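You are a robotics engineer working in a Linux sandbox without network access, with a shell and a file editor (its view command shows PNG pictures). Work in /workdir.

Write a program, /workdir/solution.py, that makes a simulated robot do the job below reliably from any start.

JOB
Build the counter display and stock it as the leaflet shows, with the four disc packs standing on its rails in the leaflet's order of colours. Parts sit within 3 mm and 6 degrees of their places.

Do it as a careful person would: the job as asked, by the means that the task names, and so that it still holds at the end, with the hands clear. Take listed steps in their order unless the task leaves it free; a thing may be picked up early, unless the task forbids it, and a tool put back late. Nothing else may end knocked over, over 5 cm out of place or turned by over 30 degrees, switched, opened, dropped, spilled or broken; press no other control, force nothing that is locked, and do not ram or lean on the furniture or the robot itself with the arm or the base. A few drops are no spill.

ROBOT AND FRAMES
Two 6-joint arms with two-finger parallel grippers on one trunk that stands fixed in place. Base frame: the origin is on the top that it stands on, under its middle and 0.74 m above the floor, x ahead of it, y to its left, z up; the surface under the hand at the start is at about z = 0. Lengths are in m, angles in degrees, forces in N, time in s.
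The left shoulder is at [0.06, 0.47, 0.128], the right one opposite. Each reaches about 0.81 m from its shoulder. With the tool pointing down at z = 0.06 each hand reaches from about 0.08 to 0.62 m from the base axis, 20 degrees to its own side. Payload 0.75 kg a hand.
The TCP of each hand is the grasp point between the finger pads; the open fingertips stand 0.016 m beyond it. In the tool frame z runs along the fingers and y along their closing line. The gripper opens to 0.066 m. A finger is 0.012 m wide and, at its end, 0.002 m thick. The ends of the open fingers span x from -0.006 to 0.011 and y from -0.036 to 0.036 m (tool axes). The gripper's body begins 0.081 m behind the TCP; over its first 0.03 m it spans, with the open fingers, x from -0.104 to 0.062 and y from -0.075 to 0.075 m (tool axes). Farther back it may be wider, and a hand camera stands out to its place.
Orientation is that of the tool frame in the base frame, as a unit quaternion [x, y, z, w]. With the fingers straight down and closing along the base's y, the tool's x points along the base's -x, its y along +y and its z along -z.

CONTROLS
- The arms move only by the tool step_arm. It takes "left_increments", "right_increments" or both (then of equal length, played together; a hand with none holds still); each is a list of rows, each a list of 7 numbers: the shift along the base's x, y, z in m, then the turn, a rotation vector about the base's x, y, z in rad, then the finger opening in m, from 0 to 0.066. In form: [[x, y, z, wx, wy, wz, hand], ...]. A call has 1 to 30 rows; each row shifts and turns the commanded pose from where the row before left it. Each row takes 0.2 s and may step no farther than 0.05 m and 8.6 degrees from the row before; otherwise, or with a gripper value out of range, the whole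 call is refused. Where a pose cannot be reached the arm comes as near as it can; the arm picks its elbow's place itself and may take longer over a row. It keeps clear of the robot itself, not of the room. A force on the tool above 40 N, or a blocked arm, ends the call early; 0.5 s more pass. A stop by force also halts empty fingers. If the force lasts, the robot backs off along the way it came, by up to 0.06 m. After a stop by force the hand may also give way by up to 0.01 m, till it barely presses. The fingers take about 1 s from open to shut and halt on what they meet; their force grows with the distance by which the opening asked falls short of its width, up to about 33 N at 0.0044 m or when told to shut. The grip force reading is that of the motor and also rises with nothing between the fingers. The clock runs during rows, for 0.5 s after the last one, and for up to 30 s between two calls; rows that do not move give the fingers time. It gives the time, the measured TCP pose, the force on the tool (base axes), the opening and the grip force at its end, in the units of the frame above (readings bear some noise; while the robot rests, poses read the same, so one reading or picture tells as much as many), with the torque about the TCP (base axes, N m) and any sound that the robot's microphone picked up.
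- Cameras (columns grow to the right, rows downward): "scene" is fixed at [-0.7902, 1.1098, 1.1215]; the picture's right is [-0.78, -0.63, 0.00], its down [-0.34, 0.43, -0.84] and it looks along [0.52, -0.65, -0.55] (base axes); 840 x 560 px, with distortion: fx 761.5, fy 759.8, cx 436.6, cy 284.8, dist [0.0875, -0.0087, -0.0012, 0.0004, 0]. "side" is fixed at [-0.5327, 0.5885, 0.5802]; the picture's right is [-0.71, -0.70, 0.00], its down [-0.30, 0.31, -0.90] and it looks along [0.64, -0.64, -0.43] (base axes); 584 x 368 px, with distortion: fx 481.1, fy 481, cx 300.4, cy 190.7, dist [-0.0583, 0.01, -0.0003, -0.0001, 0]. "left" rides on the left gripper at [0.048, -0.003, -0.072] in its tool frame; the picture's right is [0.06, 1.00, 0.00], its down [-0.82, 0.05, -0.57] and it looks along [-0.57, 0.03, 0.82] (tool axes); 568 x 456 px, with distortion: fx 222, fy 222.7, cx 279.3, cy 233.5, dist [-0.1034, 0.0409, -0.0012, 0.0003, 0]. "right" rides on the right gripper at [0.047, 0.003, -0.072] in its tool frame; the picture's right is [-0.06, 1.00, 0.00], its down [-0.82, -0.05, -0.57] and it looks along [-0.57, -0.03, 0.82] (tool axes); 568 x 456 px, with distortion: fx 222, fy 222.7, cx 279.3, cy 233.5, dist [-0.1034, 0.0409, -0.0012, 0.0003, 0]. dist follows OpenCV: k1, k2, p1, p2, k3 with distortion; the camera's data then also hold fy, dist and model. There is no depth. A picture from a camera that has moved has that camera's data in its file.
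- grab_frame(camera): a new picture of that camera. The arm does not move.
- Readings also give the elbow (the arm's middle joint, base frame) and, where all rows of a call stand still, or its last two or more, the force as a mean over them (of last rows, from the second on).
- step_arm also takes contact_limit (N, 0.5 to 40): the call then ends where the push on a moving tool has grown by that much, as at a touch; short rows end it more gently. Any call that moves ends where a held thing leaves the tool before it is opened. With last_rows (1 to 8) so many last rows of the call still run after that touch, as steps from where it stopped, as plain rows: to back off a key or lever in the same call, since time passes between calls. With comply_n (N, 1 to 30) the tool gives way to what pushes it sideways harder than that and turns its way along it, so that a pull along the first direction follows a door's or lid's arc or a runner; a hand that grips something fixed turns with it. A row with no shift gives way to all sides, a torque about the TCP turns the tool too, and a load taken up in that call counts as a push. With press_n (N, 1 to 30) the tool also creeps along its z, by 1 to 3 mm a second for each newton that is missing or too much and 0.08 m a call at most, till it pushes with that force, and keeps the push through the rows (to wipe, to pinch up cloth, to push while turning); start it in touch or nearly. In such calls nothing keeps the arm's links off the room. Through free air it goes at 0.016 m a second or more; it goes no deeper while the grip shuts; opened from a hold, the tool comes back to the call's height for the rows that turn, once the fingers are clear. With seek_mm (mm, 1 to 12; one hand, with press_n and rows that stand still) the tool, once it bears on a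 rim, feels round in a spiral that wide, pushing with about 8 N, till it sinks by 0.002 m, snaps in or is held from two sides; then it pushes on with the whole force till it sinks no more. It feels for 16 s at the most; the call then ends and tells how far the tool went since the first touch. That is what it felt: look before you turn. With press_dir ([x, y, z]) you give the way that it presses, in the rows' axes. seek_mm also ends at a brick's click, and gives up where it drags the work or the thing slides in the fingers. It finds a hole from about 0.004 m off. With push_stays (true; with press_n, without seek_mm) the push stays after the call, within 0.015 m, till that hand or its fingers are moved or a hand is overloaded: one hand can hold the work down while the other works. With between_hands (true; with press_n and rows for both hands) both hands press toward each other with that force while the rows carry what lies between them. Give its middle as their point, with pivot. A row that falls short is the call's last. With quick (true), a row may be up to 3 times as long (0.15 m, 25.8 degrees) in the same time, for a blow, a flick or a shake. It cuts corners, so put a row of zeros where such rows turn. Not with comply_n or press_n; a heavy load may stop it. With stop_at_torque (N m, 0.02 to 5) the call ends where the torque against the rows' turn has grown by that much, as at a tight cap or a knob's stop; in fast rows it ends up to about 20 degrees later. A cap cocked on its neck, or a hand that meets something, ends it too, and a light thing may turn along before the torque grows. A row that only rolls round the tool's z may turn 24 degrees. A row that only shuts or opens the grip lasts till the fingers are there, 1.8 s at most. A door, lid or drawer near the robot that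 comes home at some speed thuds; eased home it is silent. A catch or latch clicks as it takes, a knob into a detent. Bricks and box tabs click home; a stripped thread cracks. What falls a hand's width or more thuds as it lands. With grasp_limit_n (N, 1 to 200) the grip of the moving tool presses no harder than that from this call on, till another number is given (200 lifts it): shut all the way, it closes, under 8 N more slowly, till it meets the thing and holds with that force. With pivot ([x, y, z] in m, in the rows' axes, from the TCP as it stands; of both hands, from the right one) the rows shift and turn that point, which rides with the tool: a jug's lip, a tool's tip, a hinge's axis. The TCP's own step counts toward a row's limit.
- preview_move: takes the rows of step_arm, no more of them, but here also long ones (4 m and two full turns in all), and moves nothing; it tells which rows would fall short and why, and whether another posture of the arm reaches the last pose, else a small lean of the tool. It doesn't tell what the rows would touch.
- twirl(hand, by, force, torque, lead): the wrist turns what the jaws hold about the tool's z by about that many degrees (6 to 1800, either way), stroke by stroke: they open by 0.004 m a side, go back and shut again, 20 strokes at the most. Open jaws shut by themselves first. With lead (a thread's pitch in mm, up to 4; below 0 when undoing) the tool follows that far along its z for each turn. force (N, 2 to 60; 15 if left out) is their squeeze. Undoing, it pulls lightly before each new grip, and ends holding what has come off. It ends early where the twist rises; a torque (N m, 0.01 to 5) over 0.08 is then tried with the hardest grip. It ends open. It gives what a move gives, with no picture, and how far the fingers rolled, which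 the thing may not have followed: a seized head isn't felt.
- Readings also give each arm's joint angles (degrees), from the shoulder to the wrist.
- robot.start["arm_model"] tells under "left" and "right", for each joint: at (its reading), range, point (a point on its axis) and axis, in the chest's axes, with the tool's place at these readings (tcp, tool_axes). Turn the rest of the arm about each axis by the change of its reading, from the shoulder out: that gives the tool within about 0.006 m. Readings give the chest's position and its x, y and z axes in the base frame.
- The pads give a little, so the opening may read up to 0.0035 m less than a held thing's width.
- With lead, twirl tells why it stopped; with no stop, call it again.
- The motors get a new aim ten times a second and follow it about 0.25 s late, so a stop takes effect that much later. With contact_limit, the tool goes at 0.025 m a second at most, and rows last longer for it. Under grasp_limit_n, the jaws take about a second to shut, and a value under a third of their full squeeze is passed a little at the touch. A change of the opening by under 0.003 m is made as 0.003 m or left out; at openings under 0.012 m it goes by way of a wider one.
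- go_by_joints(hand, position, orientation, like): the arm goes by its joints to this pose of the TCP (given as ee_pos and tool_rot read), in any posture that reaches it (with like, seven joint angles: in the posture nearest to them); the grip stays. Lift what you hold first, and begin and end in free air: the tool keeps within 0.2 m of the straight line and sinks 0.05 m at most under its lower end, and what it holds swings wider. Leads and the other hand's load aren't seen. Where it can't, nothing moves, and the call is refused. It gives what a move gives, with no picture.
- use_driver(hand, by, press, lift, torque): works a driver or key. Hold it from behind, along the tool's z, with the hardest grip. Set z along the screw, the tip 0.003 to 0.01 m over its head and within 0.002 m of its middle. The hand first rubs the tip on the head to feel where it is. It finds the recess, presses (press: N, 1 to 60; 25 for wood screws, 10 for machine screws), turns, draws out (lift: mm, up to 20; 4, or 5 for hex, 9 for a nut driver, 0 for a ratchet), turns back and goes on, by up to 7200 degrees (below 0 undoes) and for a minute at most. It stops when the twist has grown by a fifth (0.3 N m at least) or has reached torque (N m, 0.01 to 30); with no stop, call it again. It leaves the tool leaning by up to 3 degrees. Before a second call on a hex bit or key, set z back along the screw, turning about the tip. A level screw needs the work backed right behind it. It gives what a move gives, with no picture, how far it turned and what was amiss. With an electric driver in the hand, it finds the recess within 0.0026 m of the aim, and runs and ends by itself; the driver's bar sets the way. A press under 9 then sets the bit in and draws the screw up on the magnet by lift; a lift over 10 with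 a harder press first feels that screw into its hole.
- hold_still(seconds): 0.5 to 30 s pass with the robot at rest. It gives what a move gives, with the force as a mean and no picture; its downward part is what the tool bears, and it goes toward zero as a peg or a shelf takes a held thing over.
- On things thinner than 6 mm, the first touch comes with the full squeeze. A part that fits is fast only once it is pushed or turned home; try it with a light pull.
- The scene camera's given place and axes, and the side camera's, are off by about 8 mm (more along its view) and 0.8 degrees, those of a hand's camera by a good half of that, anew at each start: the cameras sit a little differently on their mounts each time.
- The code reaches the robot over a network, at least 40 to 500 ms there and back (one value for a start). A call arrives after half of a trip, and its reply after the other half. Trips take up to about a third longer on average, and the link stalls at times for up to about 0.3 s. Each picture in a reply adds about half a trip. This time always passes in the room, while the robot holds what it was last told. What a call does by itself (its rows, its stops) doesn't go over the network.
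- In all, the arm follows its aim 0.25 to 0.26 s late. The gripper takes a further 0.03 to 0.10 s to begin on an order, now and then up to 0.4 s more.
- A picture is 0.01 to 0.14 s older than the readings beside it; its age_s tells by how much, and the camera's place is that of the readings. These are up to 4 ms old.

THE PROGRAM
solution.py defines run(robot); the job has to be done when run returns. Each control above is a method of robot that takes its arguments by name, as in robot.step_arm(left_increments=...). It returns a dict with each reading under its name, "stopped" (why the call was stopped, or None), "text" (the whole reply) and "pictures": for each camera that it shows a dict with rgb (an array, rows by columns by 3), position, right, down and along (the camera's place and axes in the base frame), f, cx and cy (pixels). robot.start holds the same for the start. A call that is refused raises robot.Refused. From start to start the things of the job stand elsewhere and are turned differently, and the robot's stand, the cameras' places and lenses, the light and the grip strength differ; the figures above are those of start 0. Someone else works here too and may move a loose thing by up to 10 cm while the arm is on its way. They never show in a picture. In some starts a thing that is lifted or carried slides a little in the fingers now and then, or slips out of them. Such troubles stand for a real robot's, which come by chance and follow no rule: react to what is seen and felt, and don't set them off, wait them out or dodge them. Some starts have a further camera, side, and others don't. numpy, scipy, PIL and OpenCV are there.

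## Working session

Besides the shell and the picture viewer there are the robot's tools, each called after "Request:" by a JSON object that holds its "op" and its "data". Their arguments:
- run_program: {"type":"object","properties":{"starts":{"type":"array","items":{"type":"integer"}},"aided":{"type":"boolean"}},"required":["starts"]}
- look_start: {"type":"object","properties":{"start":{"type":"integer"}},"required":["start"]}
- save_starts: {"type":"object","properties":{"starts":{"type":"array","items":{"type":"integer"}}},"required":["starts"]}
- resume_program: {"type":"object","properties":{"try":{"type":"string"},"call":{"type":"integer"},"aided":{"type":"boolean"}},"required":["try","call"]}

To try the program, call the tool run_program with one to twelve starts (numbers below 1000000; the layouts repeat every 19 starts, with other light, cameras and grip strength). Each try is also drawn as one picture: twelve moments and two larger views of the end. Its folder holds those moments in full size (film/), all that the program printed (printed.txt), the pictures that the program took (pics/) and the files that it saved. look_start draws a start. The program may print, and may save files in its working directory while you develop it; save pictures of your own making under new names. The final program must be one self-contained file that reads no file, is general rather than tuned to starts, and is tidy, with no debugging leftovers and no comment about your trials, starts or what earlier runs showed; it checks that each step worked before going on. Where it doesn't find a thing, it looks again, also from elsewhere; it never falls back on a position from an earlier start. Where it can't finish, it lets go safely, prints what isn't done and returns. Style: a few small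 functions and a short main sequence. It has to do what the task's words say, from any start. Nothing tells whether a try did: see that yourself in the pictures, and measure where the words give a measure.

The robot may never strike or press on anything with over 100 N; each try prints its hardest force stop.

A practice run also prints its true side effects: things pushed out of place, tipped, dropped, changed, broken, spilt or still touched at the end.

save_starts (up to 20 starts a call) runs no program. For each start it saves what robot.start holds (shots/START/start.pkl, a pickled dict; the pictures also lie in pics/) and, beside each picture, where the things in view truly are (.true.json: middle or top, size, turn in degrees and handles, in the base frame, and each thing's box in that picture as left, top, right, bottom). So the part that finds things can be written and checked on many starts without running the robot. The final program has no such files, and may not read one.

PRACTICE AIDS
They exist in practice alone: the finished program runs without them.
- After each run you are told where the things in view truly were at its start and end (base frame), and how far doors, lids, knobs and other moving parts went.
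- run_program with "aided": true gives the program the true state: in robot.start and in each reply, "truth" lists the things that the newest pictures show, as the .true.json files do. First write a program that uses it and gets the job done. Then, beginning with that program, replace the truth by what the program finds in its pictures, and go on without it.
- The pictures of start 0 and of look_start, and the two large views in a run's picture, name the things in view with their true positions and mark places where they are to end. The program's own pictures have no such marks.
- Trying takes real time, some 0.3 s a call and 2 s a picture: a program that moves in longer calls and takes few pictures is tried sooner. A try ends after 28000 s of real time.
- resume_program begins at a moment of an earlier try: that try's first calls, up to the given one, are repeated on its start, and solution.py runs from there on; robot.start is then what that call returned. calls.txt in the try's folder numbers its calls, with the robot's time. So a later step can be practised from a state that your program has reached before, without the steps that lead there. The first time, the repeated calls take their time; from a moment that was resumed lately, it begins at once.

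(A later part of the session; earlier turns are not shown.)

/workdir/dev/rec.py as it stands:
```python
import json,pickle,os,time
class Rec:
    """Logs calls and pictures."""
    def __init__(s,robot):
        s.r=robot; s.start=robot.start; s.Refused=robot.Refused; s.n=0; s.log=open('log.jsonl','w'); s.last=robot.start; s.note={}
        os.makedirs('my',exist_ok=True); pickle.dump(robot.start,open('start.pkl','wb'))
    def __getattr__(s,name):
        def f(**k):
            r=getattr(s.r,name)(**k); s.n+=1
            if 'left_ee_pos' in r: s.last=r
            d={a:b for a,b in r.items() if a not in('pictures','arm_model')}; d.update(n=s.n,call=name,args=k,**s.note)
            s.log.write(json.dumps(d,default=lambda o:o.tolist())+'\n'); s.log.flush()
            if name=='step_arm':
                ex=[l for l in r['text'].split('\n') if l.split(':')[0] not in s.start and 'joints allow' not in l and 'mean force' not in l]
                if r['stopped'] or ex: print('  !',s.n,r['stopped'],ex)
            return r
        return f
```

```bash
cd /workdir && cat src/e_arm.py src/f_calib.py
```

```text
PLAY = np.array([0.35, 0.75, 0.45, 0.2, 0.2, 0.5])
STIFFNESS = np.array([43, 265, 227, 10.4, 45, 10.4]) * DEG
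DOWN = turn("y", 180)
WIDE = 0.066


def grid(x, y, z, step):
    """Points on the surface of a box (mm)."""
    axes = [np.linspace(a, b, math.ceil((b - a) / step) + 1) for a, b in (x, y, z)]
    points = np.array(list(itertools.product(*axes)))
    return points[((points == points.min(0)) | (points == points.max(0))).any(1)] * MM


FINGER_POINTS = np.vstack([grid((x0, x1), (y0, y1), (z, z), 7 if z > -20 else 12) for z, x0, x1, y0, y1 in (
    (17, 0, 10, 0, 2), (10, -3, 11, 0.5, 5), (2, -6, 12, 1, 8), (-8, -10, 14, 2, 12), (-20, -16, 17, 3, 18),
    (-34, -22, 21, 5, 25), (-48, -30, 26, 6, 28), (-62, -30, 22, 7, 28))])
PALM_POINTS = np.vstack([grid((-34, 16), (-76, 76), (-102, -74), 13), grid((28, 62), (-12, 12), (-96, -69), 12),
                         grid((-110, -45), (-26, 26), (-138, -88), 17), grid((-40, 28), (-30, 30), (-215, -120), 24)])
LIMB_POINTS = grid((-30, 30), (-30, 30), (0, 320), 60)


def hand_points(opening):
    finger = FINGER_POINTS + [0, opening / 2, 0]
    return np.vstack([finger, finger * [1, -1, 1], PALM_POINTS])


def hand_things(tool, opening):
    finger = tool @ shift(y=opening / 2 / MM)
    return [Thing("hand", PALM, tool), Thing("hand", FINGER, finger),
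            Thing("hand", FINGER, finger @ shift(y=-opening / MM) @ np.diag([1, -1, 1, 1]))]


def distance(points, things, most=0.03):
    """The least distance from the points to these things, up to `most`."""
    for thing in things:
        local = carry(inv(thing.pose), points)
        near = local[np.maximum(thing.shape.low - local, local - thing.shape.high).max(1) < max(most, 0.002)]
        if len(near):
            most = min(most, thing.shape.distance(near).min())
    return most


class Arm:
    def __init__(self, robot, name, y):
        self.robot, self.name, self.shoulder = robot, name, shift(60, y, 128)
        self.home = np.array([-math.copysign(15, y), -22, 105, 0, 97, 0])
        self.read(robot.start)
        self.aim, self.trim, self.side, self.asked = self.joints, np.zeros(6), np.zeros(6), WIDE
        data = robot.start["pictures"][name]
        self.optics = (np.array([data["f"], data["fy"]]), np.array([data["cx"], data["cy"]]),
                       np.array(data["rgb"].shape[1::-1]), data["dist"])
        self.mount = inv(self.shoulder @ forward(self.joints)) @ camera_pose(data)
        self.model = Model(self.shoulder, self.mount)
        self.load = self.grip = self.tone = None

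    def read(self, reply):
        reading = pose(Rotation.from_quat(reply[self.name + "_tool_rot"]).as_matrix(), reply[self.name + "_ee_pos"])
        self.joints = backward(inv(self.shoulder) @ reading)
        self.opening, self.posture = reply[self.name + "_opening"], reply[self.name + "_joint angles"]

    @property
    def tool(self):
        return self.model.tool(self.joints)

    def look(self):
        data = self.robot.grab_frame(camera=self.name)["pictures"][self.name]
        self.joints = backward(inv(self.shoulder) @ camera_pose(data) @ inv(self.mount))
        return Picture(self, self.joints, self.opening, data["rgb"])

    def limbs(self, joints):
        upper = self.model.stand @ turn("z", joints[0]) @ turn("y", joints[1])
        return [Thing("arm", UPPER_LIMB, upper), Thing("arm", LIMB, upper @ shift(z=UPPER_ARM) @ turn("y", joints[2]))]

    def body(self, joints, opening):
        return self.limbs(joints) + hand_things(self.model.tool(joints), opening)

    def clearance(self, joints, opening, things, load=np.zeros((0, 3))):
        """How far the hand, the forearm and a load's points stay from the table, the arm itself and these things."""
        upper, fore = self.limbs(joints)
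        hand = carry(self.model.tool(joints), np.vstack([hand_points(opening), load]))
        points = np.vstack([hand, carry(fore.pose, LIMB_POINTS)])
        return distance(points, things, min(points[:, 2].min(), distance(hand, [upper], 0.07) - 0.04))

    def drive(self, aims, speed=1.0, rest=2):
        """Runs the joints' aims through these values, in rows that are short enough."""
        rows, last = [], forward(self.aim)
        for aim in aims:
            count = np.abs((aim - self.aim) / [3.5, 3, 4, 7, 7, 7]).max()
            for joints in np.linspace(self.aim, aim, 5):
                rate = offset(inv(forward(joints)) @ forward(joints + (aim - self.aim) / 100)) * 100
                count = max(count, np.linalg.norm(rate[:3]) / 0.04, np.linalg.norm(rate[3:]) / (7.5 * DEG))
            for joints in np.linspace(self.aim, aim, int(count / speed) + 2)[1:]:
                T = forward(joints)
                rows.append([*(T[:3, 3] - last[:3, 3]), *offset(T @ inv(last))[3:], self.asked])
                last = T
            self.aim = aim
        rows += [[0] * 6 + [self.asked]] * rest
        for i in range(0, len(rows), 30):
            reply = self.robot.step_arm(**{self.name + "_increments": np.array(rows[i:i + 30]).tolist()})
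            self.read(reply)
            if reply["stopped"] or "out of reach" in reply["text"]:
                self.aim, self.side = self.joints, np.zeros(6)
                raise Trouble(f"the {self.name} arm was stopped: {reply['stopped'] or 'out of reach'}")

    def follow(self, path, speed=1.0, rest=2):
        """Leads the joints along a path, allowing for their sag and for the play that friction leaves."""
        aims, last = [], self.joints
        for joints in path:
            self.side = np.clip(self.side + (joints - last) / 0.15, -1, 1)
            aims.append(joints + sag(joints) + self.trim + PLAY * self.side)
            last = joints
        self.drive(aims, speed, rest)

    def anchor(self):
        """Sets the robot's commanded pose to the joints' aims, from which all rows are counted."""
        T = self.shoulder @ forward(self.aim)
        self.read(self.robot.go_by_joints(hand=self.name, position=T[:3, 3].tolist(), like=self.posture,
                                          orientation=Rotation.from_matrix(T[:3, :3]).as_quat().tolist()))

    def grasp(self, opening):
        self.asked = opening
        self.drive([], rest=4)

    def slide(self, goal, speed=1.0):
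        self.follow(self.line(self.tool, goal), speed)

    def settle(self, tool, within=0.001, tries=4):
        """Brings the tool to a pose nearby; a dying wiggle frees the joints of their friction."""
        goal = self.model.joints(tool)
        for _ in range(tries):
            centre = goal + sag(goal) + self.trim
            self.drive([centre + size * PLAY for size in np.repeat([1.5, -1.3, 1.1, -0.9, 0.7, -0.5, 0], 2)])
            self.side = np.zeros(6)
            error = offset(inv(tool) @ self.tool)
            print("      settle", (error / spread(1, 1, 1, 1, 1, 1)).round(1))
            if np.linalg.norm(error * [1, 1, 1, 0.1, 0.1, 0.1]) < within:
                return
            self.trim = np.clip(self.trim + 0.8 * (goal - self.joints), -2, 2)

    def line(self, start, goal):
        """Joint angles along the straight line between two poses of the tool."""
        step = np.r_[goal[:3, 3] - start[:3, 3], offset(goal @ inv(start))[3:]]
        count = int(max(np.linalg.norm(step[:3]) / 0.006, np.linalg.norm(step[3:]) / (3 * DEG))) + 1
        return [self.model.joints(pose(place=start[:3, 3]) @ nudge(step * s) @ pose(start[:3, :3]))
                for s in np.arange(1, count + 1) / count]

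    def route(self, start, goal, gap):
        """The lowest of a few arched paths in joint space along which the gap to other things stays wide."""
        def raised(joints, height, tuck):
            T = self.model.tool(joints)
            T[:2, 3] -= tuck * unit(T[:2, 3] - self.shoulder[:2, 3])
            T[2, 3] = max(T[2, 3], height)
            return np.clip(self.model.joints(T), *(JOINT_LIMITS + [3, -3]).T)

        best, best_path, ends = -np.inf, None, (gap(start), gap(goal))
        for tuck, height in itertools.product((0, 0.06, 0.14), (0, 0.12, 0.16, 0.2, 0.25, 0.3)):
            path = [start, raised(start, height, 0), raised(start, height, tuck), raised(goal, height, tuck),
                    raised(goal, height, 0), goal]
            path = [b for a, b in zip(path, path[1:]) if np.abs(b - a).max() > 0.01] or [goal]
            steps = np.vstack([np.linspace(a, b, int(np.abs((b - a) / [2, 2, 3, 6, 6, 8]).max()) + 2)[1:]
                               for a, b in zip([start] + path, path)])
            places = np.array([self.model.tool(joints)[:3, 3] for joints in (start, *steps)])
            wanted = np.minimum(*[end + 0.15 * np.linalg.norm(places[1:] - places[i], axis=1)
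                                  for i, end in zip((0, -1), ends)]).clip(None, 0.025)
            spare = 0
            for joints, want in zip(steps, wanted):
                spare = min(spare, gap(joints) - want)
                if spare < best:
                    break
            if spare > best:
                best, best_path = spare, path
            if best > -0.002:
                break
        if best < -0.015:
            raise Trouble(f"no clear way for the {self.name} arm")
        return best_path


# ---------------------------------------------------------------- calibration

def fit_arms(arms, base, sightings):
    """Fits the arms' errors and the base's place to sightings of the base."""
    first = base.pose

    def apply(values):
        for arm, errors in zip(arms, values[3:].reshape(-1, 18)):
            arm.model = Model(arm.shoulder, arm.mount, errors * ERROR_SIZES)
        base.pose = first @ shift(*values[:2]) @ turn("z", values[2])

    def misses(values):
        apply(values)
        return np.concatenate([values[3:]] + [
            weight @ offset(camera @ inv(p.arm.model.tool(p.joints) @ p.arm.model.mount) @ base.pose @ inv(seen))
            for p, camera, seen, weight in sightings])

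    values = np.zeros(3 + 18 * len(arms))
    for loss in ("soft_l1", "cauchy"):
        values = least_squares(misses, values, loss=loss, f_scale=2.0, max_nfev=30).x
    return np.abs(misses(values)[18 * len(arms):]).reshape(-1, 6).max(1)


def sight(picture, base, slack):
    """Where a picture shows the base, how well it matches there, and the weight that this deserves."""
    covariance = doubt(picture.camera, slack * spread(8, 8, 8, 3, 3, 3)) + doubt(base.pose, slack * spread(12, 12, 1, 0, 0, 5))
    motion, match, sure = align([picture], [base], covariance, tries=int(20 + 180 * slack))
    weight = np.linalg.cholesky(np.linalg.inv(sure + doubt(picture.camera, spread(0.2, 0.2, 0.2, 0.08, 0.08, 0.08)))).T
    return match, (picture, picture.camera, motion @ base.pose, weight)


def calibrate(arms, base, pictures):
    """Returns whether the pictures agree on the base once the arms' errors are allowed for."""
    for slack in (1.0, 0.3, 0.1):
        if slack == 0.3:
            ways = [Thing(base.name, base.shape, base.pose @ T) for T in (np.eye(4), shift(y=-5) @ turn("z", 180))]
            base.pose = max(ways, key=lambda way: sum(sight(p, way, slack)[0] for p in pictures)).pose
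        found = [sight(p, base, slack) for p in pictures]
        sightings = [sighting for match, sighting in found if match > 0.5]
        misses = fit_arms(arms, base, sightings)
        for picture in pictures:
            picture.place()
    print('   calibration', np.round([m for m, _ in found], 2), misses.round(1))
    return all(sum(s[0].arm is arm and miss < 4 for s, miss in zip(sightings, misses)) >= 5 for arm in arms)
```

```bash
cd /workdir && cat src/g_find.py src/h_plan.py
```

```text
# ---------------------------------------------------------------- finding things

VOXEL = 0.006
CORNER, CELLS = np.array([-0.02, -0.64, 0.003]), np.array([124, 194, 22])
CENTRES = CORNER + VOXEL * np.indices(CELLS).reshape(3, -1).T
HUES = {"walnut": (-52, -28, 0.14, 0.8), "beech": (-67, -46, 0.2, 0.8), "maroon": (-25, 20, 0.25, 0.9),
        "pink": (-26, 3, 0.2, 0.46), "yellow": (-92, -69, 0.25, 0.9), "green": (-150, -105, 0.18, 0.6)}
COLOURS = [*HUES, "white"]
PACK_COLOURS = ("pink", "yellow", "green", "white")
FAIR, GOOD = 0.45, 0.62
SLIGHT, FLAT, LOOSE = spread(1, 1, 1, 0.3, 0.3, 0.3), spread(3, 3, 0, 0, 0, 2), spread(3, 3, 2, 4, 4, 4)


def table_tone(pictures):
    """The logarithm of the bare table's colour in one camera."""
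    spots = RANDOM.uniform((0.08, -0.4, 0), (0.45, 0.4, 0), (800, 3))
    tones = np.log(np.vstack([p.sample(p.project(spots)[None])[0][p.shows(spots)] for p in pictures]).clip(0) + 5)
    tones = tones[tones[:, 0] - tones[:, 2] < 0.12]
    return np.median(tones - tones[:, 1:2], 0) + np.median(tones[:, 1])


def colour_masks(rgb, tone):
    """For each pixel: whether it has each of the colours, and last whether it is light enough to tell."""
    red, light, blue = np.moveaxis(np.log(rgb.clip(0) + 5) - tone, -1, 0)
    hue, strength = np.degrees(np.arctan2(blue - light, red - light)), np.hypot(blue - light, red - light)
    masks = [(hue > a) & (hue < b) & (strength > c) & (strength < d) for a, b, c, d in HUES.values()]
    masks.append((strength < 0.13) & (light > -0.55) & (light + 10 * (light - blue) > 0.42))
    telling = (light > -0.55) | (strength > 0.2)
    return np.stack([*masks, telling], -1) & telling[..., None]


def vote(pictures, screen=None):
    """For each voxel, how well the pictures agree on each colour there, leaving out what has a screen behind it."""
    total = np.zeros((len(CENTRES), len(COLOURS) + 1), np.float32)
    for picture in pictures:
        local = carry(inv(picture.camera), CENTRES)
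        ahead = np.flatnonzero((local[:, 2] > 0.04) & (np.linalg.norm(local, axis=1) < 0.6))
        pixels = picture.project(CENTRES[ahead]).round().astype(int)
        within = ((pixels >= 0) & (pixels < picture.size)).all(1)
        masks = colour_masks(cv2.GaussianBlur(picture.rgb, (0, 0), 1.0), picture.arm.tone)
        if screen is not None:
            eye, ends = carry(inv(screen.pose), picture.camera[:3, 3]), carry(inv(screen.pose), CENTRES[ahead])
            reach = eye[1] / (eye[1] - ends[:, 1] + 1e-9)
            hits = eye + reach[:, None] * (ends - eye)
            within &= (reach < 0) | ((hits < screen.shape.low - 0.004) | (hits > screen.shape.high + 0.004)).any(1)
        total[ahead[within]] += masks[pixels[within, 1], pixels[within, 0]]
    return (total[:, :-1] / (total[:, -1:] + 1)) ** 2


def probes(things):
    """Points in and around a group in its first member's frame, with the colour and the weight of each."""
    rows = []
    for thing in things:
        shape, place = thing.shape, inv(things[0].pose) @ thing.pose
        inner = RANDOM.uniform(shape.low, shape.high, (2000, 3))
        outer = RANDOM.uniform(shape.low - 0.02, shape.high + 0.02, (2000, 3))
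        gaps = np.min([t.shape.distance(carry(inv(t.pose) @ thing.pose, outer))
                       for t in things if t.colour == thing.colour], 0)
        for points, weight in ((inner[shape.distance(inner) < 0], 1.0), (outer[(gaps > 0.01) & (gaps < 0.02)], -0.7)):
            points = carry(place, points[:200 // len(things)])
            rows += [[*p, COLOURS.index(thing.colour), weight / len(points) / len(things)] for p in points]
    rows = np.array(rows)
    return rows[:, :3], rows[:, 3].astype(int), rows[:, 4]


def propose(votes, things, rests, slack, count=6):
    """The few poses of a group's first member at which the votes fit the group best."""
    points, colours, weights = probes(things)

    def score(poses):
        cells = ((points @ poses[:, :3, :3].transpose(0, 2, 1) + poses[:, None, :3, 3] - CORNER) / VOXEL).round()
        above = (cells[..., 2] >= 0) | (weights < 0)
        return (votes[np.ravel_multi_index(np.moveaxis(cells.astype(int), -1, 0), CELLS, mode="clip"), colours] * above) @ weights

    def jostle(poses, sizes):
        steps, poses = RANDOM.normal(size=(len(poses), 6)) * sizes, poses.copy()
        poses[:, :3, :3] = Rotation.from_rotvec(steps[:, 3:]).as_matrix() @ poses[:, :3, :3]
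        poses[:, :3, 3] += steps[:, :3]
        return poses

    seeds = RANDOM.choice(np.flatnonzero(weights > 0), 12000)
    poses = jostle(np.array(rests)[RANDOM.integers(len(rests), size=len(seeds))], spread(0, 0, 0, 0, 0, 360))
    poses[:, :2, 3] = -np.einsum("nij,nj->ni", poses[:, :2, :3], points[seeds])
    for colour in set(colours):
        chance, these = votes[:, colour].astype(float) ** 2 + 1e-12, colours[seeds] == colour
        poses[these, :2, 3] += CENTRES[RANDOM.choice(len(chance), these.sum(), p=chance / chance.sum()), :2]
    poses = poses[np.argsort(-score(poses))[:120]]
    for scale in np.geomspace(3, 0.5, 10):
        tried = np.stack([poses] + [jostle(poses, scale * slack) for _ in range(9)], 1)
        scores = score(tried.reshape(-1, 4, 4)).reshape(len(poses), -1)
        poses = tried[np.arange(len(poses)), scores.argmax(1)]
    chosen = []
    for place, merit in sorted(zip(poses, scores.max(1)), key=lambda pair: -pair[1]):
        gaps = [things[0].shape.distance(carry(inv(other) @ place, things[0].shape.points[::5])).max() for other, _ in chosen]
        if len(chosen) < count and min(gaps, default=1) > 0.012:
            chosen.append((place, merit))
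    return chosen


def best_pictures(pictures, things, others, count):
    """The pictures that show most of these things from nearest."""
    points = np.vstack([carry(t.pose, t.shape.points[::len(t.shape.points) // 40]) for t in things])
    return sorted(pictures, key=lambda p: -p.shows(points + [0, 0, 0.001], others).mean()
                  / np.linalg.norm(p.camera[:3, 3] - things[0].middle))[:count]


def move(things, motion):
    for thing in things:
        thing.pose = motion @ thing.pose


def refine(pictures, things, sizes, others):
    """Moves things together to where the pictures show them nearby, and returns how well they match there."""
    motion, match, _ = align(pictures, things, doubt(pose(place=things[0].middle), sizes), others)
    if match > FAIR:
        move(things, motion)
    return match


def find(pictures, votes, things, rests, slack, others):
    """Moves a group to where the pictures show it best, and returns how well its edges match there."""
    best = 0.0, 0.0, things[0].pose
    for _ in range(3):
        for place, merit in propose(votes, things, rests, slack):
            move(things, place @ inv(things[0].pose))
            match = refine(best_pictures(pictures, things, others, 5), things, slack + SLIGHT, others)
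            best = max(best, (match + merit, match, things[0].pose), key=lambda entry: entry[0])
        if best[1] > GOOD:
            break
    move(things, best[2] @ inv(things[0].pose))
    print("   found", things[0].name, things[0].colour, round(best[1], 2), round(best[0] - best[1], 2), things[0].middle.round(3))
    return best[1]


def erase(votes, things):
    """Takes away the votes that these things account for."""
    for thing in things:
        local = carry(inv(thing.pose), CENTRES)
        near = np.flatnonzero(np.maximum(thing.shape.low - local, local - thing.shape.high).max(1) < 0.008)
        votes[near[thing.shape.distance(local[near]) < 0.008]] = 0


def read_order(pictures, plan, others):
    """The packs' colours from left to right in the leaflet's view from above."""
    tally = np.zeros((4, len(COLOURS) + 1))
    for picture in best_pictures(pictures, [plan], others, 4):
        for counts, x in zip(tally, STRIPES):
            points = carry(plan.pose, np.array([(x + dx, -1, z) for dx in (-1.5, 1.5) for z in range(54, 71, 2)]) * MM)
            colours = picture.sample(picture.project(points)[None])[0][picture.shows(points, others)]
            counts += colour_masks(colours, picture.arm.tone).sum(0)
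    tally[:, COLOURS.index("white")] = 0
    scores = {order: sum(counts[COLOURS.index(c)] / max(counts[-1], 1) for counts, c in zip(tally, order))
              for order in itertools.permutations(PACK_COLOURS)}
    order = max(scores, key=scores.get)
    print("   order", order, scores[order])
    if scores[order] < 1.5:
        raise Trouble("the leaflet's order of colours could not be read")
    return order


# ---------------------------------------------------------------- choosing grips

class Grip:
    """The tool's pose in a part's frame, the width that it holds, and whether it can set the part in."""

    def __init__(self, tool, width, cost, final):
        self.tool, self.width, self.cost, self.final = tool, width * MM, cost, final
        self.loose, self.snug = self.width + 0.014, self.width + 0.008


def grips(shape, width, closing, spots, tilts, liked=0, final=True):
    """Grips across a part, the pads on one of the spots and the hand leaning about their closing line."""
    found = []
    for (rank, spot), tilt, flip in itertools.product(enumerate(spots), tilts, (0, 180)):
        tool = shift(*spot) @ turn("z", 90 * (closing == "x")) @ turn("y", tilt) @ DOWN @ turn("z", flip) @ shift(-5, 0, -10)
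        if shape.distance(carry(tool, PALM_POINTS)).min() > 0.01:
            found.append(Grip(tool, width, 0.1 * (rank > 0) + abs(tilt - liked) / 300, final))
    return found


def spins(step):
    return [turn("z", flip) @ turn("x", roll) for flip in (0, 180) for roll in range(0, 360, step)]


GRIPS = {
    SIDE: grips(SIDE, 9, "x", [(0, -10, 16)], range(-70, 31, 10), -20)
    + grips(SIDE, 9, "x", [(0, 50, 78), (0, 50, 50), (0, -10, 20)], range(-90, 91, 15), final=False),
    RAIL: grips(RAIL, 18, "y", [(0, 0, -1)], range(-45, 46, 15))
    + grips(RAIL, 18, "y", [(-41.5, 0, -1), (41.5, 0, -1)], range(-60, 61, 15), final=False),
    DISC: grips(DISC, 20, "x", [(0, 0, 19)], [0]),
    SIGN: grips(SIGN, 4, "y", [(0, 0, 42), (-30, 0, 42), (30, 0, 42)], range(-60, 61, 15))
    + grips(SIGN, 4, "y", [(-65, 0, 42), (65, 0, 42)], range(-60, 61, 15), final=False),
    TAG: grips(TAG, 44, "x", [(0, 0, 14)], range(-80, 1, 10), -30)
    + grips(TAG, 4, "y", [(0, 0, 17), (-12, 0, 16), (12, 0, 16)], range(-75, 76, 15), final=False)}
LIKENESSES = {SIDE: [np.eye(4)], RAIL: spins(15), DISC: spins(10), SIGN: spins(360), TAG: [np.eye(4)]}
HOVER = {SIDE: 28, RAIL: 30, DISC: 28, SIGN: 32, TAG: 28}
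BACK = shift(z=-50)


def ease(arm, stations, things):
    """How comfortably the arm takes these poses and openings: 1 at best, 0 where it cannot."""
    joints = np.array([arm.model.joints(tool) for tool, _ in stations])
    reach = min(1.0, min(margin(q) for q in joints) / 15, (joints[:, 2].min() - 10) / 35)
    lean = 1 + stations[0][0][2, 2]
    if reach <= 0 or lean > 1.2 or np.ptp(joints, axis=0).max() > 60:
        return 0.0
    room = 1.0
    for q, (_, opening) in zip(joints, stations):
        room = min(room, (arm.clearance(q, opening, things) - 0.0015) / 0.008) if room > 0 else 0.0
    return reach * math.sqrt(max(room, 0)) * (1 - 0.25 * lean)


class Hold:
    """An arm's grip on a part at a place, in the most comfortable of the part's like poses there."""

    def __init__(self, arm, grip, part, place, opening, things):
        self.arm, self.grip, self.score, self.place = arm, grip, 0.0, place
        for likeness in LIKENESSES[part.shape]:
            tool = place @ likeness @ grip.tool
            if (1 - grip.cost) * (0.75 - 0.25 * tool[2, 2]) > self.score:
                score = (1 - grip.cost) * ease(arm, [(tool, opening), (tool @ shift(z=-25), opening), (tool @ BACK, opening),
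                                                     (shift(z=HOVER[part.shape]) @ tool, grip.width)], things)
                if score > self.score:
                    self.score, self.place = score, place @ likeness


def holds(arms, part, place, things, setting):
    found = [Hold(arm, grip, part, place, grip.snug if setting else grip.loose, things)
             for arm in arms for grip in GRIPS[part.shape] if grip.final or not setting]
    return [hold for hold in found if hold.score > 0]


def meeting(part, giver, taker, likeness, things):
    """A score and a pose in the air at which the part can pass from one hold to the other."""
    first, second = giver.grip.tool, likeness @ taker.grip.tool
    apart = min(distance(carry(b, hand_points(taker.grip.loose)), hand_things(a, giver.grip.loose))
                for a, b in ((first, second), (first @ BACK, second), (first, second @ BACK)))
    upright = pose(Rotation.align_vectors([[0, 0, -1], [0, giver.arm.shoulder[1, 3], 0]],
                                          [unit(first[:3, 2] + second[:3, 2]), second[:3, 2] - first[:3, 2]],
                                          [np.inf, 1])[0].as_matrix())
    best = 0.0, None
    for _ in range(30 * int(apart > 0.005)):
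        place = shift(*RANDOM.uniform((200, -130, 120), (380, 130, 260))) \
            @ nudge(spread(0, 0, 0, 20, 20, 35) * RANDOM.normal(size=6)) @ upright
        score = min(1.0, (apart - 0.005) / 0.01) * (1 - place[2, 3])
        for hold, tool, other, far in ((giver, first, taker, second), (taker, second, giver, first)):
            if score > best[0]:
                score *= ease(hold.arm, [(place @ tool, WIDE), (place @ tool @ BACK, WIDE)],
                              things + other.arm.limbs(other.arm.model.joints(place @ far)))
        if score > best[0] and min(carry(place, part.shape.points)[:, 2].min(),
                                   distance(carry(place, part.shape.points[::6]), things)) > 0.025:
            best = score, place
    return best


def plan(picks, sets, part, things):
    """The hold that picks a part up, the one that sets it in, and where they meet if they are of two arms."""
    best = max(((a.score * b.score, a, b, None) for a in picks for b in sets if a.arm is b.arm and a.grip is b.grip),
               key=lambda entry: entry[0], default=(0.0, None, None, None))
    passes = [(a, b, likeness) for a in picks for b in sets if a.arm is not b.arm for likeness in LIKENESSES[part.shape]
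              if -0.85 < a.grip.tool[:3, 2] @ (likeness @ b.grip.tool)[:3, 2] < 0.5]
    passes.sort(key=lambda entry: -entry[0].score * entry[1].score * RANDOM.uniform(0.6, 1))
    for a, b, likeness in passes[:150]:
        if 0.25 * a.score * b.score > best[0]:
            score, place = meeting(part, a, b, likeness, things)
            best = max(best, (0.4 * a.score * b.score * score, a, b, (place, likeness)), key=lambda entry: entry[0])
    print(f"{part.name:5} {best[0]:.2f}", *[f"{h.arm.name} {h.score:.2f} tilt {math.acos(-(h.place @ h.grip.tool)[2, 2]) / DEG:.0f} elbow {h.arm.model.joints(h.place @ h.grip.tool)[2]:.0f}" for h in best[1:3] if h],
          "HANDOVER" if best[3] else "", len(picks), len(sets))
    if best[0] <= 0:
        raise Trouble(f"no way to grip the {part.name} and set it in")
    return best[1:]
```

```bash
cd /workdir && cat src/i_bench.py src/j_handle.py; cat solution.py; cat dev/runner.py dev/build.sh
```

```text
# ---------------------------------------------------------------- the bench and what is on it

UNKNOWN = Thing("unknown", Shape(None, slab("xyz", 0, 130, -100, 720, -700, 700), slab("xyz", 0, 270, 450, 720, -700, 700),
                                 step=500), np.eye(4))
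MIDDLE = (0.29, 0.01, 0.02)
SPOTS = ((0.5, 0, 0.1), (0.46, 0.28, 0), (0.3, 0.38, 0), (0.15, 0.25, 0), (0.14, 0, 0))


class Bench:
    def __init__(self, robot):
        self.arms = [Arm(robot, "left", 470), Arm(robot, "right", -470)]
        self.fixed = [Thing("mast", MAST, np.eye(4)), Thing("wall", WALL, np.eye(4)),
                      Thing("stand", STAND, shift(60, 470)), Thing("stand", STAND, shift(60, -470))]
        self.things, self.unknown = [], [UNKNOWN]

    def other(self, arm):
        return self.arms[arm is self.arms[0]]

    def named(self, name):
        return [thing for thing in self.things if thing.name == name]

    def group(self, carrier):
        return [carrier] + [thing for thing in self.things if thing.carrier is carrier]

    def without(self, *left_out):
        return [thing for thing in self.things + self.fixed if thing not in left_out]

    def around(self, arm, *left_out):
        """All that one arm has to keep clear of, and that may hide something from its camera."""
        other = self.other(arm)
        return self.without(arm.load, *left_out) + other.body(other.joints, other.opening)

    def travel(self, arm, joints):
        things = self.around(arm) + self.unknown
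        load = carry(inv(arm.grip), arm.load.shape.points[::4]) if arm.load else np.zeros((0, 3))
        arm.trim = np.zeros(6)
        arm.follow(arm.route(arm.joints, joints, lambda q: arm.clearance(q, max(arm.opening, arm.asked), things, load)),
                   0.6 if arm.load else 1.0, rest=3)

    def park(self, arm):
        if np.abs(arm.joints - arm.home).max() > 5:
            self.travel(arm, arm.home)

    def views(self, arm, target, distances, count, avoid=()):
        """Joint angles, drawn at random, at which the hand is in the clear and its camera faces the target."""
        found, things = [], self.around(arm) + self.unknown + list(avoid)
        for _ in range(40 * count):
            yaw, pitch, roll, far = RANDOM.uniform((-180, -30, -20, distances[0]), (180, 40, 20, distances[1]))
            tool = turn("z", yaw) @ turn("y", -pitch) @ turn("x", roll) @ DOWN
            tool[:3, 3] = target - tool[:3, :3] @ (arm.mount[:3, 3] + far * np.array([-0.35, 0, 0.94]))
            joints = arm.model.joints(tool)
            if len(found) < count and margin(joints) > 10 and arm.clearance(joints, WIDE, things) > 0.025:
                found.append(joints)
        return found

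    def tour(self, arm, targets, distances, each):
        """Pictures of each target from postures that differ as much as may be."""
        self.park(self.other(arm))
        stops, pictures = [], []
        for target in targets:
            choice, chosen = np.array(self.views(arm, np.array(target), distances, 12 * each)), [0]
            while len(chosen) < min(each, len(choice)):
                chosen.append(np.linalg.norm((choice[:, None] - choice[chosen]) * [1, 1, 1, 1, 1, 0.5], axis=2).min(1).argmax())
            stops += [choice[i] for i in chosen if i < len(choice)]
        while stops:
            joints = stops.pop(np.argmin([np.abs((q - arm.joints) / [1, 1, 1, 2, 2, 2]).max() for q in stops]))
            try:
                self.travel(arm, joints)
                pictures.append(arm.look())
            except Trouble as trouble:
                print(f"A view was left out: {trouble}.")
        return pictures

    def survey(self):
        return [picture for arm in self.arms for picture in self.tour(
            arm, np.array(SPOTS) * [1, np.sign(arm.shoulder[1, 3]), 1], (0.27, 0.36), 2)]

    def watch(self, arm, things, avoid=()):
        """Brings a hand's camera to where it tells most about these things."""
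        others, prior = self.around(arm, *things), np.linalg.inv(doubt(things[0].pose, LOOSE))

        def worth(joints):
            J = edge_terms(View(arm, joints, WIDE), things, others, 2000)[2]
            return np.linalg.slogdet(J.T @ J / 10 + prior)[1]

        choice = self.views(arm, things[0].middle, (0.15, 0.28), 60, avoid)
        if not choice:
            raise Trouble(f"no clear view of the {things[0].name}")
        arm.asked = WIDE
        self.travel(arm, max(choice, key=worth))


def get_bearings(bench):
    """Finds the base, and from it the arms' errors; returns the pictures."""
    for arm in bench.arms:
        bench.park(arm)
        arm.anchor()
    base, target = Thing("base", BASE, shift(z=22)), MIDDLE
    for _ in range(4):
        pictures = [picture for arm in bench.arms for picture in bench.tour(arm, [target], (0.22, 0.34), 7)]
        for arm in bench.arms:
            arm.tone = table_tone([picture for picture in pictures if picture.arm is arm])
        base.pose = propose(vote(pictures), [base], [shift(z=22)], FLAT)[0][0]
        if calibrate(bench.arms, base, pictures):
            bench.things = [base]
            return pictures
        target = base.middle
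    raise Trouble("the base was not found")


def supplies():
    """The other things of the job in groups that stand together, each with its carrier first."""
    def carried(carrier, *parts):
        return [carrier] + [Thing(name, shape, place, carrier=carrier) for name, shape, place in parts]

    leaning = shift(z=5) @ turn("x", -29.3)
    return [carried(Thing("plan", PLAN, leaning), ("leaflet", LEAFLET, leaning)),
            carried(Thing("rack", RACK, shift(z=20)), ("side", SIDE, shift(-55, 0, 20)), ("side", SIDE, shift(0, 0, 20)),
                    ("tag", TAG, shift(52, 0, 20))),
            carried(Thing("sign rest", SIGN_REST, np.eye(4)), ("sign", SIGN, shift(z=5))),
            carried(Thing("rail rest", RAIL_REST, np.eye(4)), ("rail", RAIL, shift(0, -26, 19)), ("rail", RAIL, shift(0, 26, 19))),
            [Thing("pack rest", PACK_REST, np.eye(4))],
            *[[Thing("pack", DISC, shift(z=35), colour)] for colour in PACK_COLOURS]]


PACK_RESTS = [shift(z=35), shift(z=10) @ turn("y", 90), shift(z=30) @ turn("y", 45)]


def take_stock(bench, pictures):
    """Finds everything else, looking again for what is missing; returns the leaflet's order of colours."""
    missing = supplies()
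    for _ in range(3):
        pictures = pictures + bench.survey()
        votes = None
        for group in list(missing):
            if votes is None:
                votes = vote(pictures, *bench.named("leaflet"))
                erase(votes, bench.without())
            rests, slack = (PACK_RESTS, LOOSE) if group[0].shape is DISC else ([group[0].pose], FLAT)
            if find(pictures, votes, group, rests, slack, bench.things) > FAIR + 0.05:
                missing.remove(group)
                bench.things += group
                erase(votes, group)
                if group[0].shape is PLAN:
                    bench.fixed.append(Thing("tent", TENT, group[0].pose @ turn("x", 29.3) @ shift(z=-5)))
                    votes = None
        if not missing:
            bench.unknown = []
            plan = bench.named("plan")[0]
            return read_order(pictures, plan, bench.without(*bench.group(plan)))
    raise Trouble("not found: " + ", ".join(group[-1].name for group in missing))


# ---------------------------------------------------------------- handling parts

def pick(bench, part, hold):
    """Grips a part where it stands and lifts it clear."""
    arm, grip = hold.arm, hold.grip
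    bench.park(bench.other(arm))
    part.pose, arm.asked = hold.place, grip.loose
    bench.travel(arm, arm.model.joints(part.pose @ grip.tool @ BACK))
    before = part.pose
    match = refine([arm.look()], [part], spread(2, 2, 1, 1.5, 1.5, 1.5), bench.around(arm, part))
    print("   pick", part.name, round(match, 2), (offset(inv(before) @ part.pose) / spread(1, 1, 1, 1, 1, 1)).round(1))
    if match < FAIR:
        raise Trouble(f"the {part.name} is not where it was")
    tool = part.pose @ grip.tool
    arm.settle(tool @ shift(z=-40), 0.0015)
    arm.slide(tool)
    print("      at", (offset(inv(tool) @ arm.tool) / spread(1, 1, 1, 1, 1, 1)).round(1))
    arm.grasp(0.0)
    error = offset(inv(tool) @ arm.tool)
    print("      shut", (error / spread(1, 1, 1, 1, 1, 1)).round(1), arm.opening)
    if abs(arm.opening - grip.width + 0.001) > 0.0025:
        raise Trouble(f"the fingers missed the {part.name}")
    arm.load, arm.grip, part.carrier = part, grip.tool @ nudge(error * [1, 0, 1, 0, 1, 0]), None
    arm.slide(shift(z=HOVER[part.shape]) @ arm.tool, 0.5)


def measure(bench, arm):
    """Sees with both cameras where the display stands and how the part lies in the fingers."""
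    part, display = arm.load, bench.group(bench.things[0])
    pictures = [arm.look(), bench.other(arm).look()]
    hands = [thing for each in bench.arms for thing in each.limbs(each.joints)] + hand_things(arm.tool, arm.opening)[:1]
    part.pose = arm.tool @ inv(arm.grip)
    fingers = hand_things(arm.tool, arm.opening)[1:]
    before = part.pose, display[0].pose
    m1 = refine(pictures, display, spread(1.5, 1.5, 0.5, 0.2, 0.2, 1), bench.without(*display) + hands + fingers)
    motion, m2, _ = align(pictures, [part], doubt(arm.tool, spread(2.5, 1, 2, 1.5, 3, 1.5)), bench.without(part) + hands + fingers)
    part.pose = motion @ part.pose
    arm.grip = inv(part.pose) @ arm.tool
    print("   measure", round(m1, 2), round(m2, 2), *[(offset(inv(a) @ b) / spread(1, 1, 1, 1, 1, 1)).round(1)
                                                     for a, b in zip(before, (part.pose, display[0].pose))])
    if min(m1, m2) < FAIR:
        raise Trouble(f"the {part.name} was not seen over its place")
import sys; sys.path.insert(0,'/workdir/dev')
from runner import *
def run(robot):
    robot=Rec(robot); t0=time.process_time()
    bench=Bench(robot); order=take_stock(bench,get_bearings(bench)); save(robot,(bench,order),'stock'); print(time.process_time()-t0)
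    base=bench.things[0]; part=bench.named('side')[1]
    rel=max((shift(-97),shift(97)),key=lambda T:(base.pose@T)[1,3]); goal=base.pose@rel; o=bench.without(part)
    a,b,where=plan(holds(bench.arms,part,part.pose,o,False),holds(bench.arms,part,goal,o,True),part,o)
    pick(bench,part,a); arm=a.arm
    hover=shift(z=28)@goal
    bench.travel(arm,arm.model.joints(hover@arm.grip)); part.pose=arm.tool@inv(arm.grip)
    bench.watch(bench.other(arm),[part],arm.body(arm.model.joints(goal@arm.grip@BACK),WIDE))
    measure(bench,arm); save(robot,(bench,order,rel),'hover')
    arm.settle(shift(z=22)@base.pose@rel@arm.grip); measure(bench,arm)
"""Dev harness: logging, overlays, checkpoints."""
import sys,os,pickle,time,traceback; sys.path.insert(0,'/workdir/dev')
import main as M
from main import *
from rec import Rec
import sv
np.set_printoptions(suppress=True,linewidth=200)
S1=spread(1,1,1,1,1,1)
NAMED={id(v):k for k,v in vars(M).items() if isinstance(v,(Shape,Thing))}
for sh,gs in GRIPS.items():
    for i,g in enumerate(gs): NAMED[id(g)]=(NAMED[id(sh)],i)
class Pk(pickle.Pickler):
    def persistent_id(s,o): return 'robot' if isinstance(o,Rec) else NAMED.get(id(o))
def save(robot,state,tag=''):
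    Pk(open(f'ck_{robot.n}.pkl','wb')).dump(state); print('CHECKPOINT',robot.n,tag)
def restore(robot,path):
    class Un(pickle.Unpickler):
        def persistent_load(s,k): return robot if k=='robot' else getattr(M,k) if isinstance(k,str) else GRIPS[getattr(M,k[0])][k[1]]
    return Un(open(path,'rb')).load()
COUNT=[0]; _align=M.align; ON=[True]
def align_hook(pictures,things,cov,others=(),tries=60):
    r=_align(pictures,things,cov,others,tries)
    if ON[0] and len(pictures)<=2 and tries==60:
        th=[Thing(t.name,t.shape,r[0]@t.pose) for t in things]; COUNT[0]+=1
        os.makedirs('my',exist_ok=True)
        sv.sheet([sv.draw(p,th,others,s=1.5) for p in pictures],len(pictures),f'my/{COUNT[0]:03d}_{things[0].name}.jpg',labels=[f'{COUNT[0]} {things[0].name} {r[1]:.2f}'])
    return r
M.align=align_hook
#!/bin/sh
cat /workdir/src/[a-z]_*.py > /workdir/dev/main.py
```

```bash
cd /workdir && cat dev/rec.py dev/sv.py; ls runs | tail -8; ls runs/012_start3 runs/012_start3/my; cat runs/012_start3/printed.txt | tail -40
```

```text
import json,pickle,os,time
class Rec:
    """Logs calls and pictures."""
    def __init__(s,robot):
        s.r=robot; s.start=robot.start; s.Refused=robot.Refused; s.n=0; s.log=open('log.jsonl','w'); s.last=robot.start; s.note={}
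        os.makedirs('my',exist_ok=True); pickle.dump(robot.start,open('start.pkl','wb'))
    def __getattr__(s,name):
        def f(**k):
            r=getattr(s.r,name)(**k); s.n+=1
            if 'left_ee_pos' in r: s.last=r
            d={a:b for a,b in r.items() if a not in('pictures','arm_model')}; d.update(n=s.n,call=name,args=k,**s.note)
            s.log.write(json.dumps(d,default=lambda o:o.tolist())+'\n'); s.log.flush()
            if name=='step_arm':
                ex=[l for l in r['text'].split('\n') if l.split(':')[0] not in s.start and 'joints allow' not in l and 'mean force' not in l]
                if r['stopped'] or ex: print('  !',s.n,r['stopped'],ex)
            return r
        return f
from dv import *
class R0:
    def __init__(s,st): s.start=st
def A0(st,name): return Arm(R0(st),name,470 if name=='left' else -470)
def survey(n):
    d=f'/workdir/runs/011_start{n}/'; st=pickle.load(open(d+'start.pkl','rb')); out=pickle.load(open(d+'survey.pkl','rb'))
    arms={h:A0(st,h) for h in('left','right')}; pics=[]
    for p in out:
        a=arms[p['camera']]; pics.append(Picture(a,backward(inv(a.shoulder)@camera_pose(p)@inv(a.mount)),p["last"][a.name+"_opening"],p["rgb"]))
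    return st,arms,pics,shot(n)[1]
N=[19,20,22,23,24,25,28,30,31,33,37]
KIND={'display base':('base',BASE,(0,2.5,11)),'display side':('side',SIDE,(0,-5,-48.5)),'price tag':('tag',TAG,(0,0,-5.5)),'header sign':('sign',SIGN,(0,0,-30)),
 'beaded rail':('rail',RAIL,(0,0,0)),'disc pack':('disc',DISC,(0,0,0)),'parts rack':('rack',RACK,(0,0,10)),'sign rest':('sign rest',SIGN_REST,(0,0,-8)),
 'rail rest':('rail rest',RAIL_REST,(0,0,-11)),'pack rest':('pack rest',PACK_REST,(0,0,-6.5))}
def truth_things(tr,G=np.eye(4)):
    out=[]
    for t in tr:
        if t['name'] in KIND:
            nm,sh,o=KIND[t['name']]; out.append(Thing(nm,sh,G@tpose(t)@shift(*o))); out[-1].t=t
        elif t['name']=='leaflet':
            out.append(Thing('leaflet',LEAFLET,G@tpose(t)@shift(0,-97.5,-127.5)@turn("x",-29.5))); out[-1].t=t
    return out
def calsurvey(n):
    st,arms,pics,tr=survey(n); ms,B=pickle.load(open(f'/workdir/v/m{n}.pkl','rb'))
    for h in arms: arms[h].model=ms[h]
    for p in pics: p.place()
    B0=tpose([t for t in tr if t['name']=='display base'][0])@shift(0,2.5,11)
    return st,arms,pics,truth_things(tr,pose(place=B[:3,3]-B0[:3,3]))
def crop(pic,things,others=(),size=330,pad=1.25,dots=True):
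    px=pic.project(np.vstack([carry(t.pose,t.shape.points) for t in things])); c=(px.min(0)+px.max(0))/2; r=(px.max(0)-px.min(0)).max()/2*pad; s=size/2/r
    M=np.array([[s,0,size/2-s*c[0]],[0,s,size/2-s*c[1]]])
    im=cv2.warpAffine((255*(pic.rgb[...,::-1]/255)**.7).astype(np.uint8),M,(size,size),flags=cv2.INTER_CUBIC)
    if dots:
      for u in pic.project(pic.outline(things,others)[0]): cv2.circle(im,tuple(((M@[*u,1])*16).astype(int).tolist()),9,(255,0,0),-1,cv2.LINE_AA,4)
    return im
def bestpics(pics,th,others,k):
    sc=[len(p.outline(th,others)[0])/np.linalg.norm(p.camera[:3,3]-th[0].middle)**1.0 for p in pics]
    return [pics[i] for i in np.argsort(sc)[::-1][:k]]
def rect(pic,F,xr,yr,s=4,grid=10,gamma=0.7):
    X,Y=np.meshgrid(np.arange(xr[0],xr[1],1/s),np.arange(yr[1],yr[0],-1/s))
    im=pic.sample(pic.project(carry(F,np.stack([X,Y,0*X],-1)*MM)))[...,::-1]
    im=np.ascontiguousarray((255*(im.clip(0,255)/255)**gamma).astype(np.uint8))
    for x in range(-(-xr[0]//grid)*grid,xr[1],grid):
        if x%(2*grid)==0 or s*grid>35: cv2.putText(im,str(x),(int((x-xr[0])*s)-8,10),0,0.35,(0,0,255))
        for y in range(-(-yr[0]//grid)*grid,yr[1],grid): cv2.circle(im,(int((x-xr[0])*s),int((yr[1]-y)*s)),1,(0,255,0),-1)
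    for y in range(-(-yr[0]//grid)*grid,yr[1],grid): cv2.putText(im,str(y),(0,int((yr[1]-y)*s)+3),0,0.35,(0,0,255))
    return im
011_start25
011_start28
011_start30
011_start31
011_start33
011_start37
012_start0
012_start3
runs/012_start3:
calls.txt
ck_79.pkl
ck_93.pkl
film
film.png
log.jsonl
my
pics
printed.txt
solution.py
start.pkl

runs/012_start3/my:
001_side.jpg
002_base.jpg
003_side.jpg
004_base.jpg
005_side.jpg
   calibration [0.88 0.9  0.85 0.87 0.82 0.85 0.88 0.92 0.93 0.92 0.85 0.93 0.89 0.89] [0.8 0.7 0.5 0.6 0.4 0.3 0.9 0.5 0.5 0.4 0.4 0.3 0.4 0.2]
   found plan walnut 0.83 0.42 [ 0.506 -0.123  0.06 ]
   found rack beech 0.77 0.45 [0.348 0.299 0.01 ]
   found sign rest beech 0.73 0.31 [0.214 0.316 0.007]
   found rail rest walnut 0.75 0.68 [ 0.223 -0.28   0.011]
   found pack rest beech 0.83 0.61 [ 0.366 -0.247  0.006]
   found pack pink 0.85 0.65 [ 0.261 -0.456  0.035]
   found pack yellow 0.88 0.62 [ 0.43  -0.383  0.035]
   found pack green 0.87 0.82 [ 0.129 -0.019  0.035]
   found pack white 0.88 0.75 [ 0.416 -0.073  0.035]
   order ('pink', 'white', 'yellow', 'green') 2.986111111111111
CHECKPOINT 79 stock
29.927495385
side  0.78 left 0.88 tilt 10 elbow 117 left 0.88 tilt 10 elbow 94  24 16
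   pick side 0.72 [-0.   0.1  0.3 -0.1  0.4  0.5]
      settle [-0.5 -2.3  1.1  0.2  0.3  0. ]
      settle [-0.8 -0.1 -1.6  0.1 -0.2  0. ]
      settle [ 0.4  1.2  0.9 -0.1  0.1 -0.1]
      settle [-0.4  0.2 -1.2 -0.1 -0.2  0.2]
      at [-0.7  0.7  1.  -0.5  0.  -0.3]
      shut [ 0.   0.2  1.2 -0.2  0.1 -0.8] 0.008
   measure 0.87 0.84 [ 0.3  0.1 -0.7  0.1 -0.1  0.3] [ 0.1 -0.1 -0.6 -0.1 -0.1  0.2]
CHECKPOINT 93 hover
      settle [-0.4 -2.4  1.1  0.1  0.2 -0.1]
      settle [-0.7  0.6  1.2 -0.2 -0.1  0.3]
      settle [ 1.1  1.  -0.7  0.1  0.2 -0.2]
      settle [ 0.  -0.6 -0.5  0.1 -0.1  0. ]
   measure 0.87 0.83 [-0.2  0.4  0.8  0.   0.   0. ] [-0.3  0.   0.1 -0.1  0.   0. ]
```

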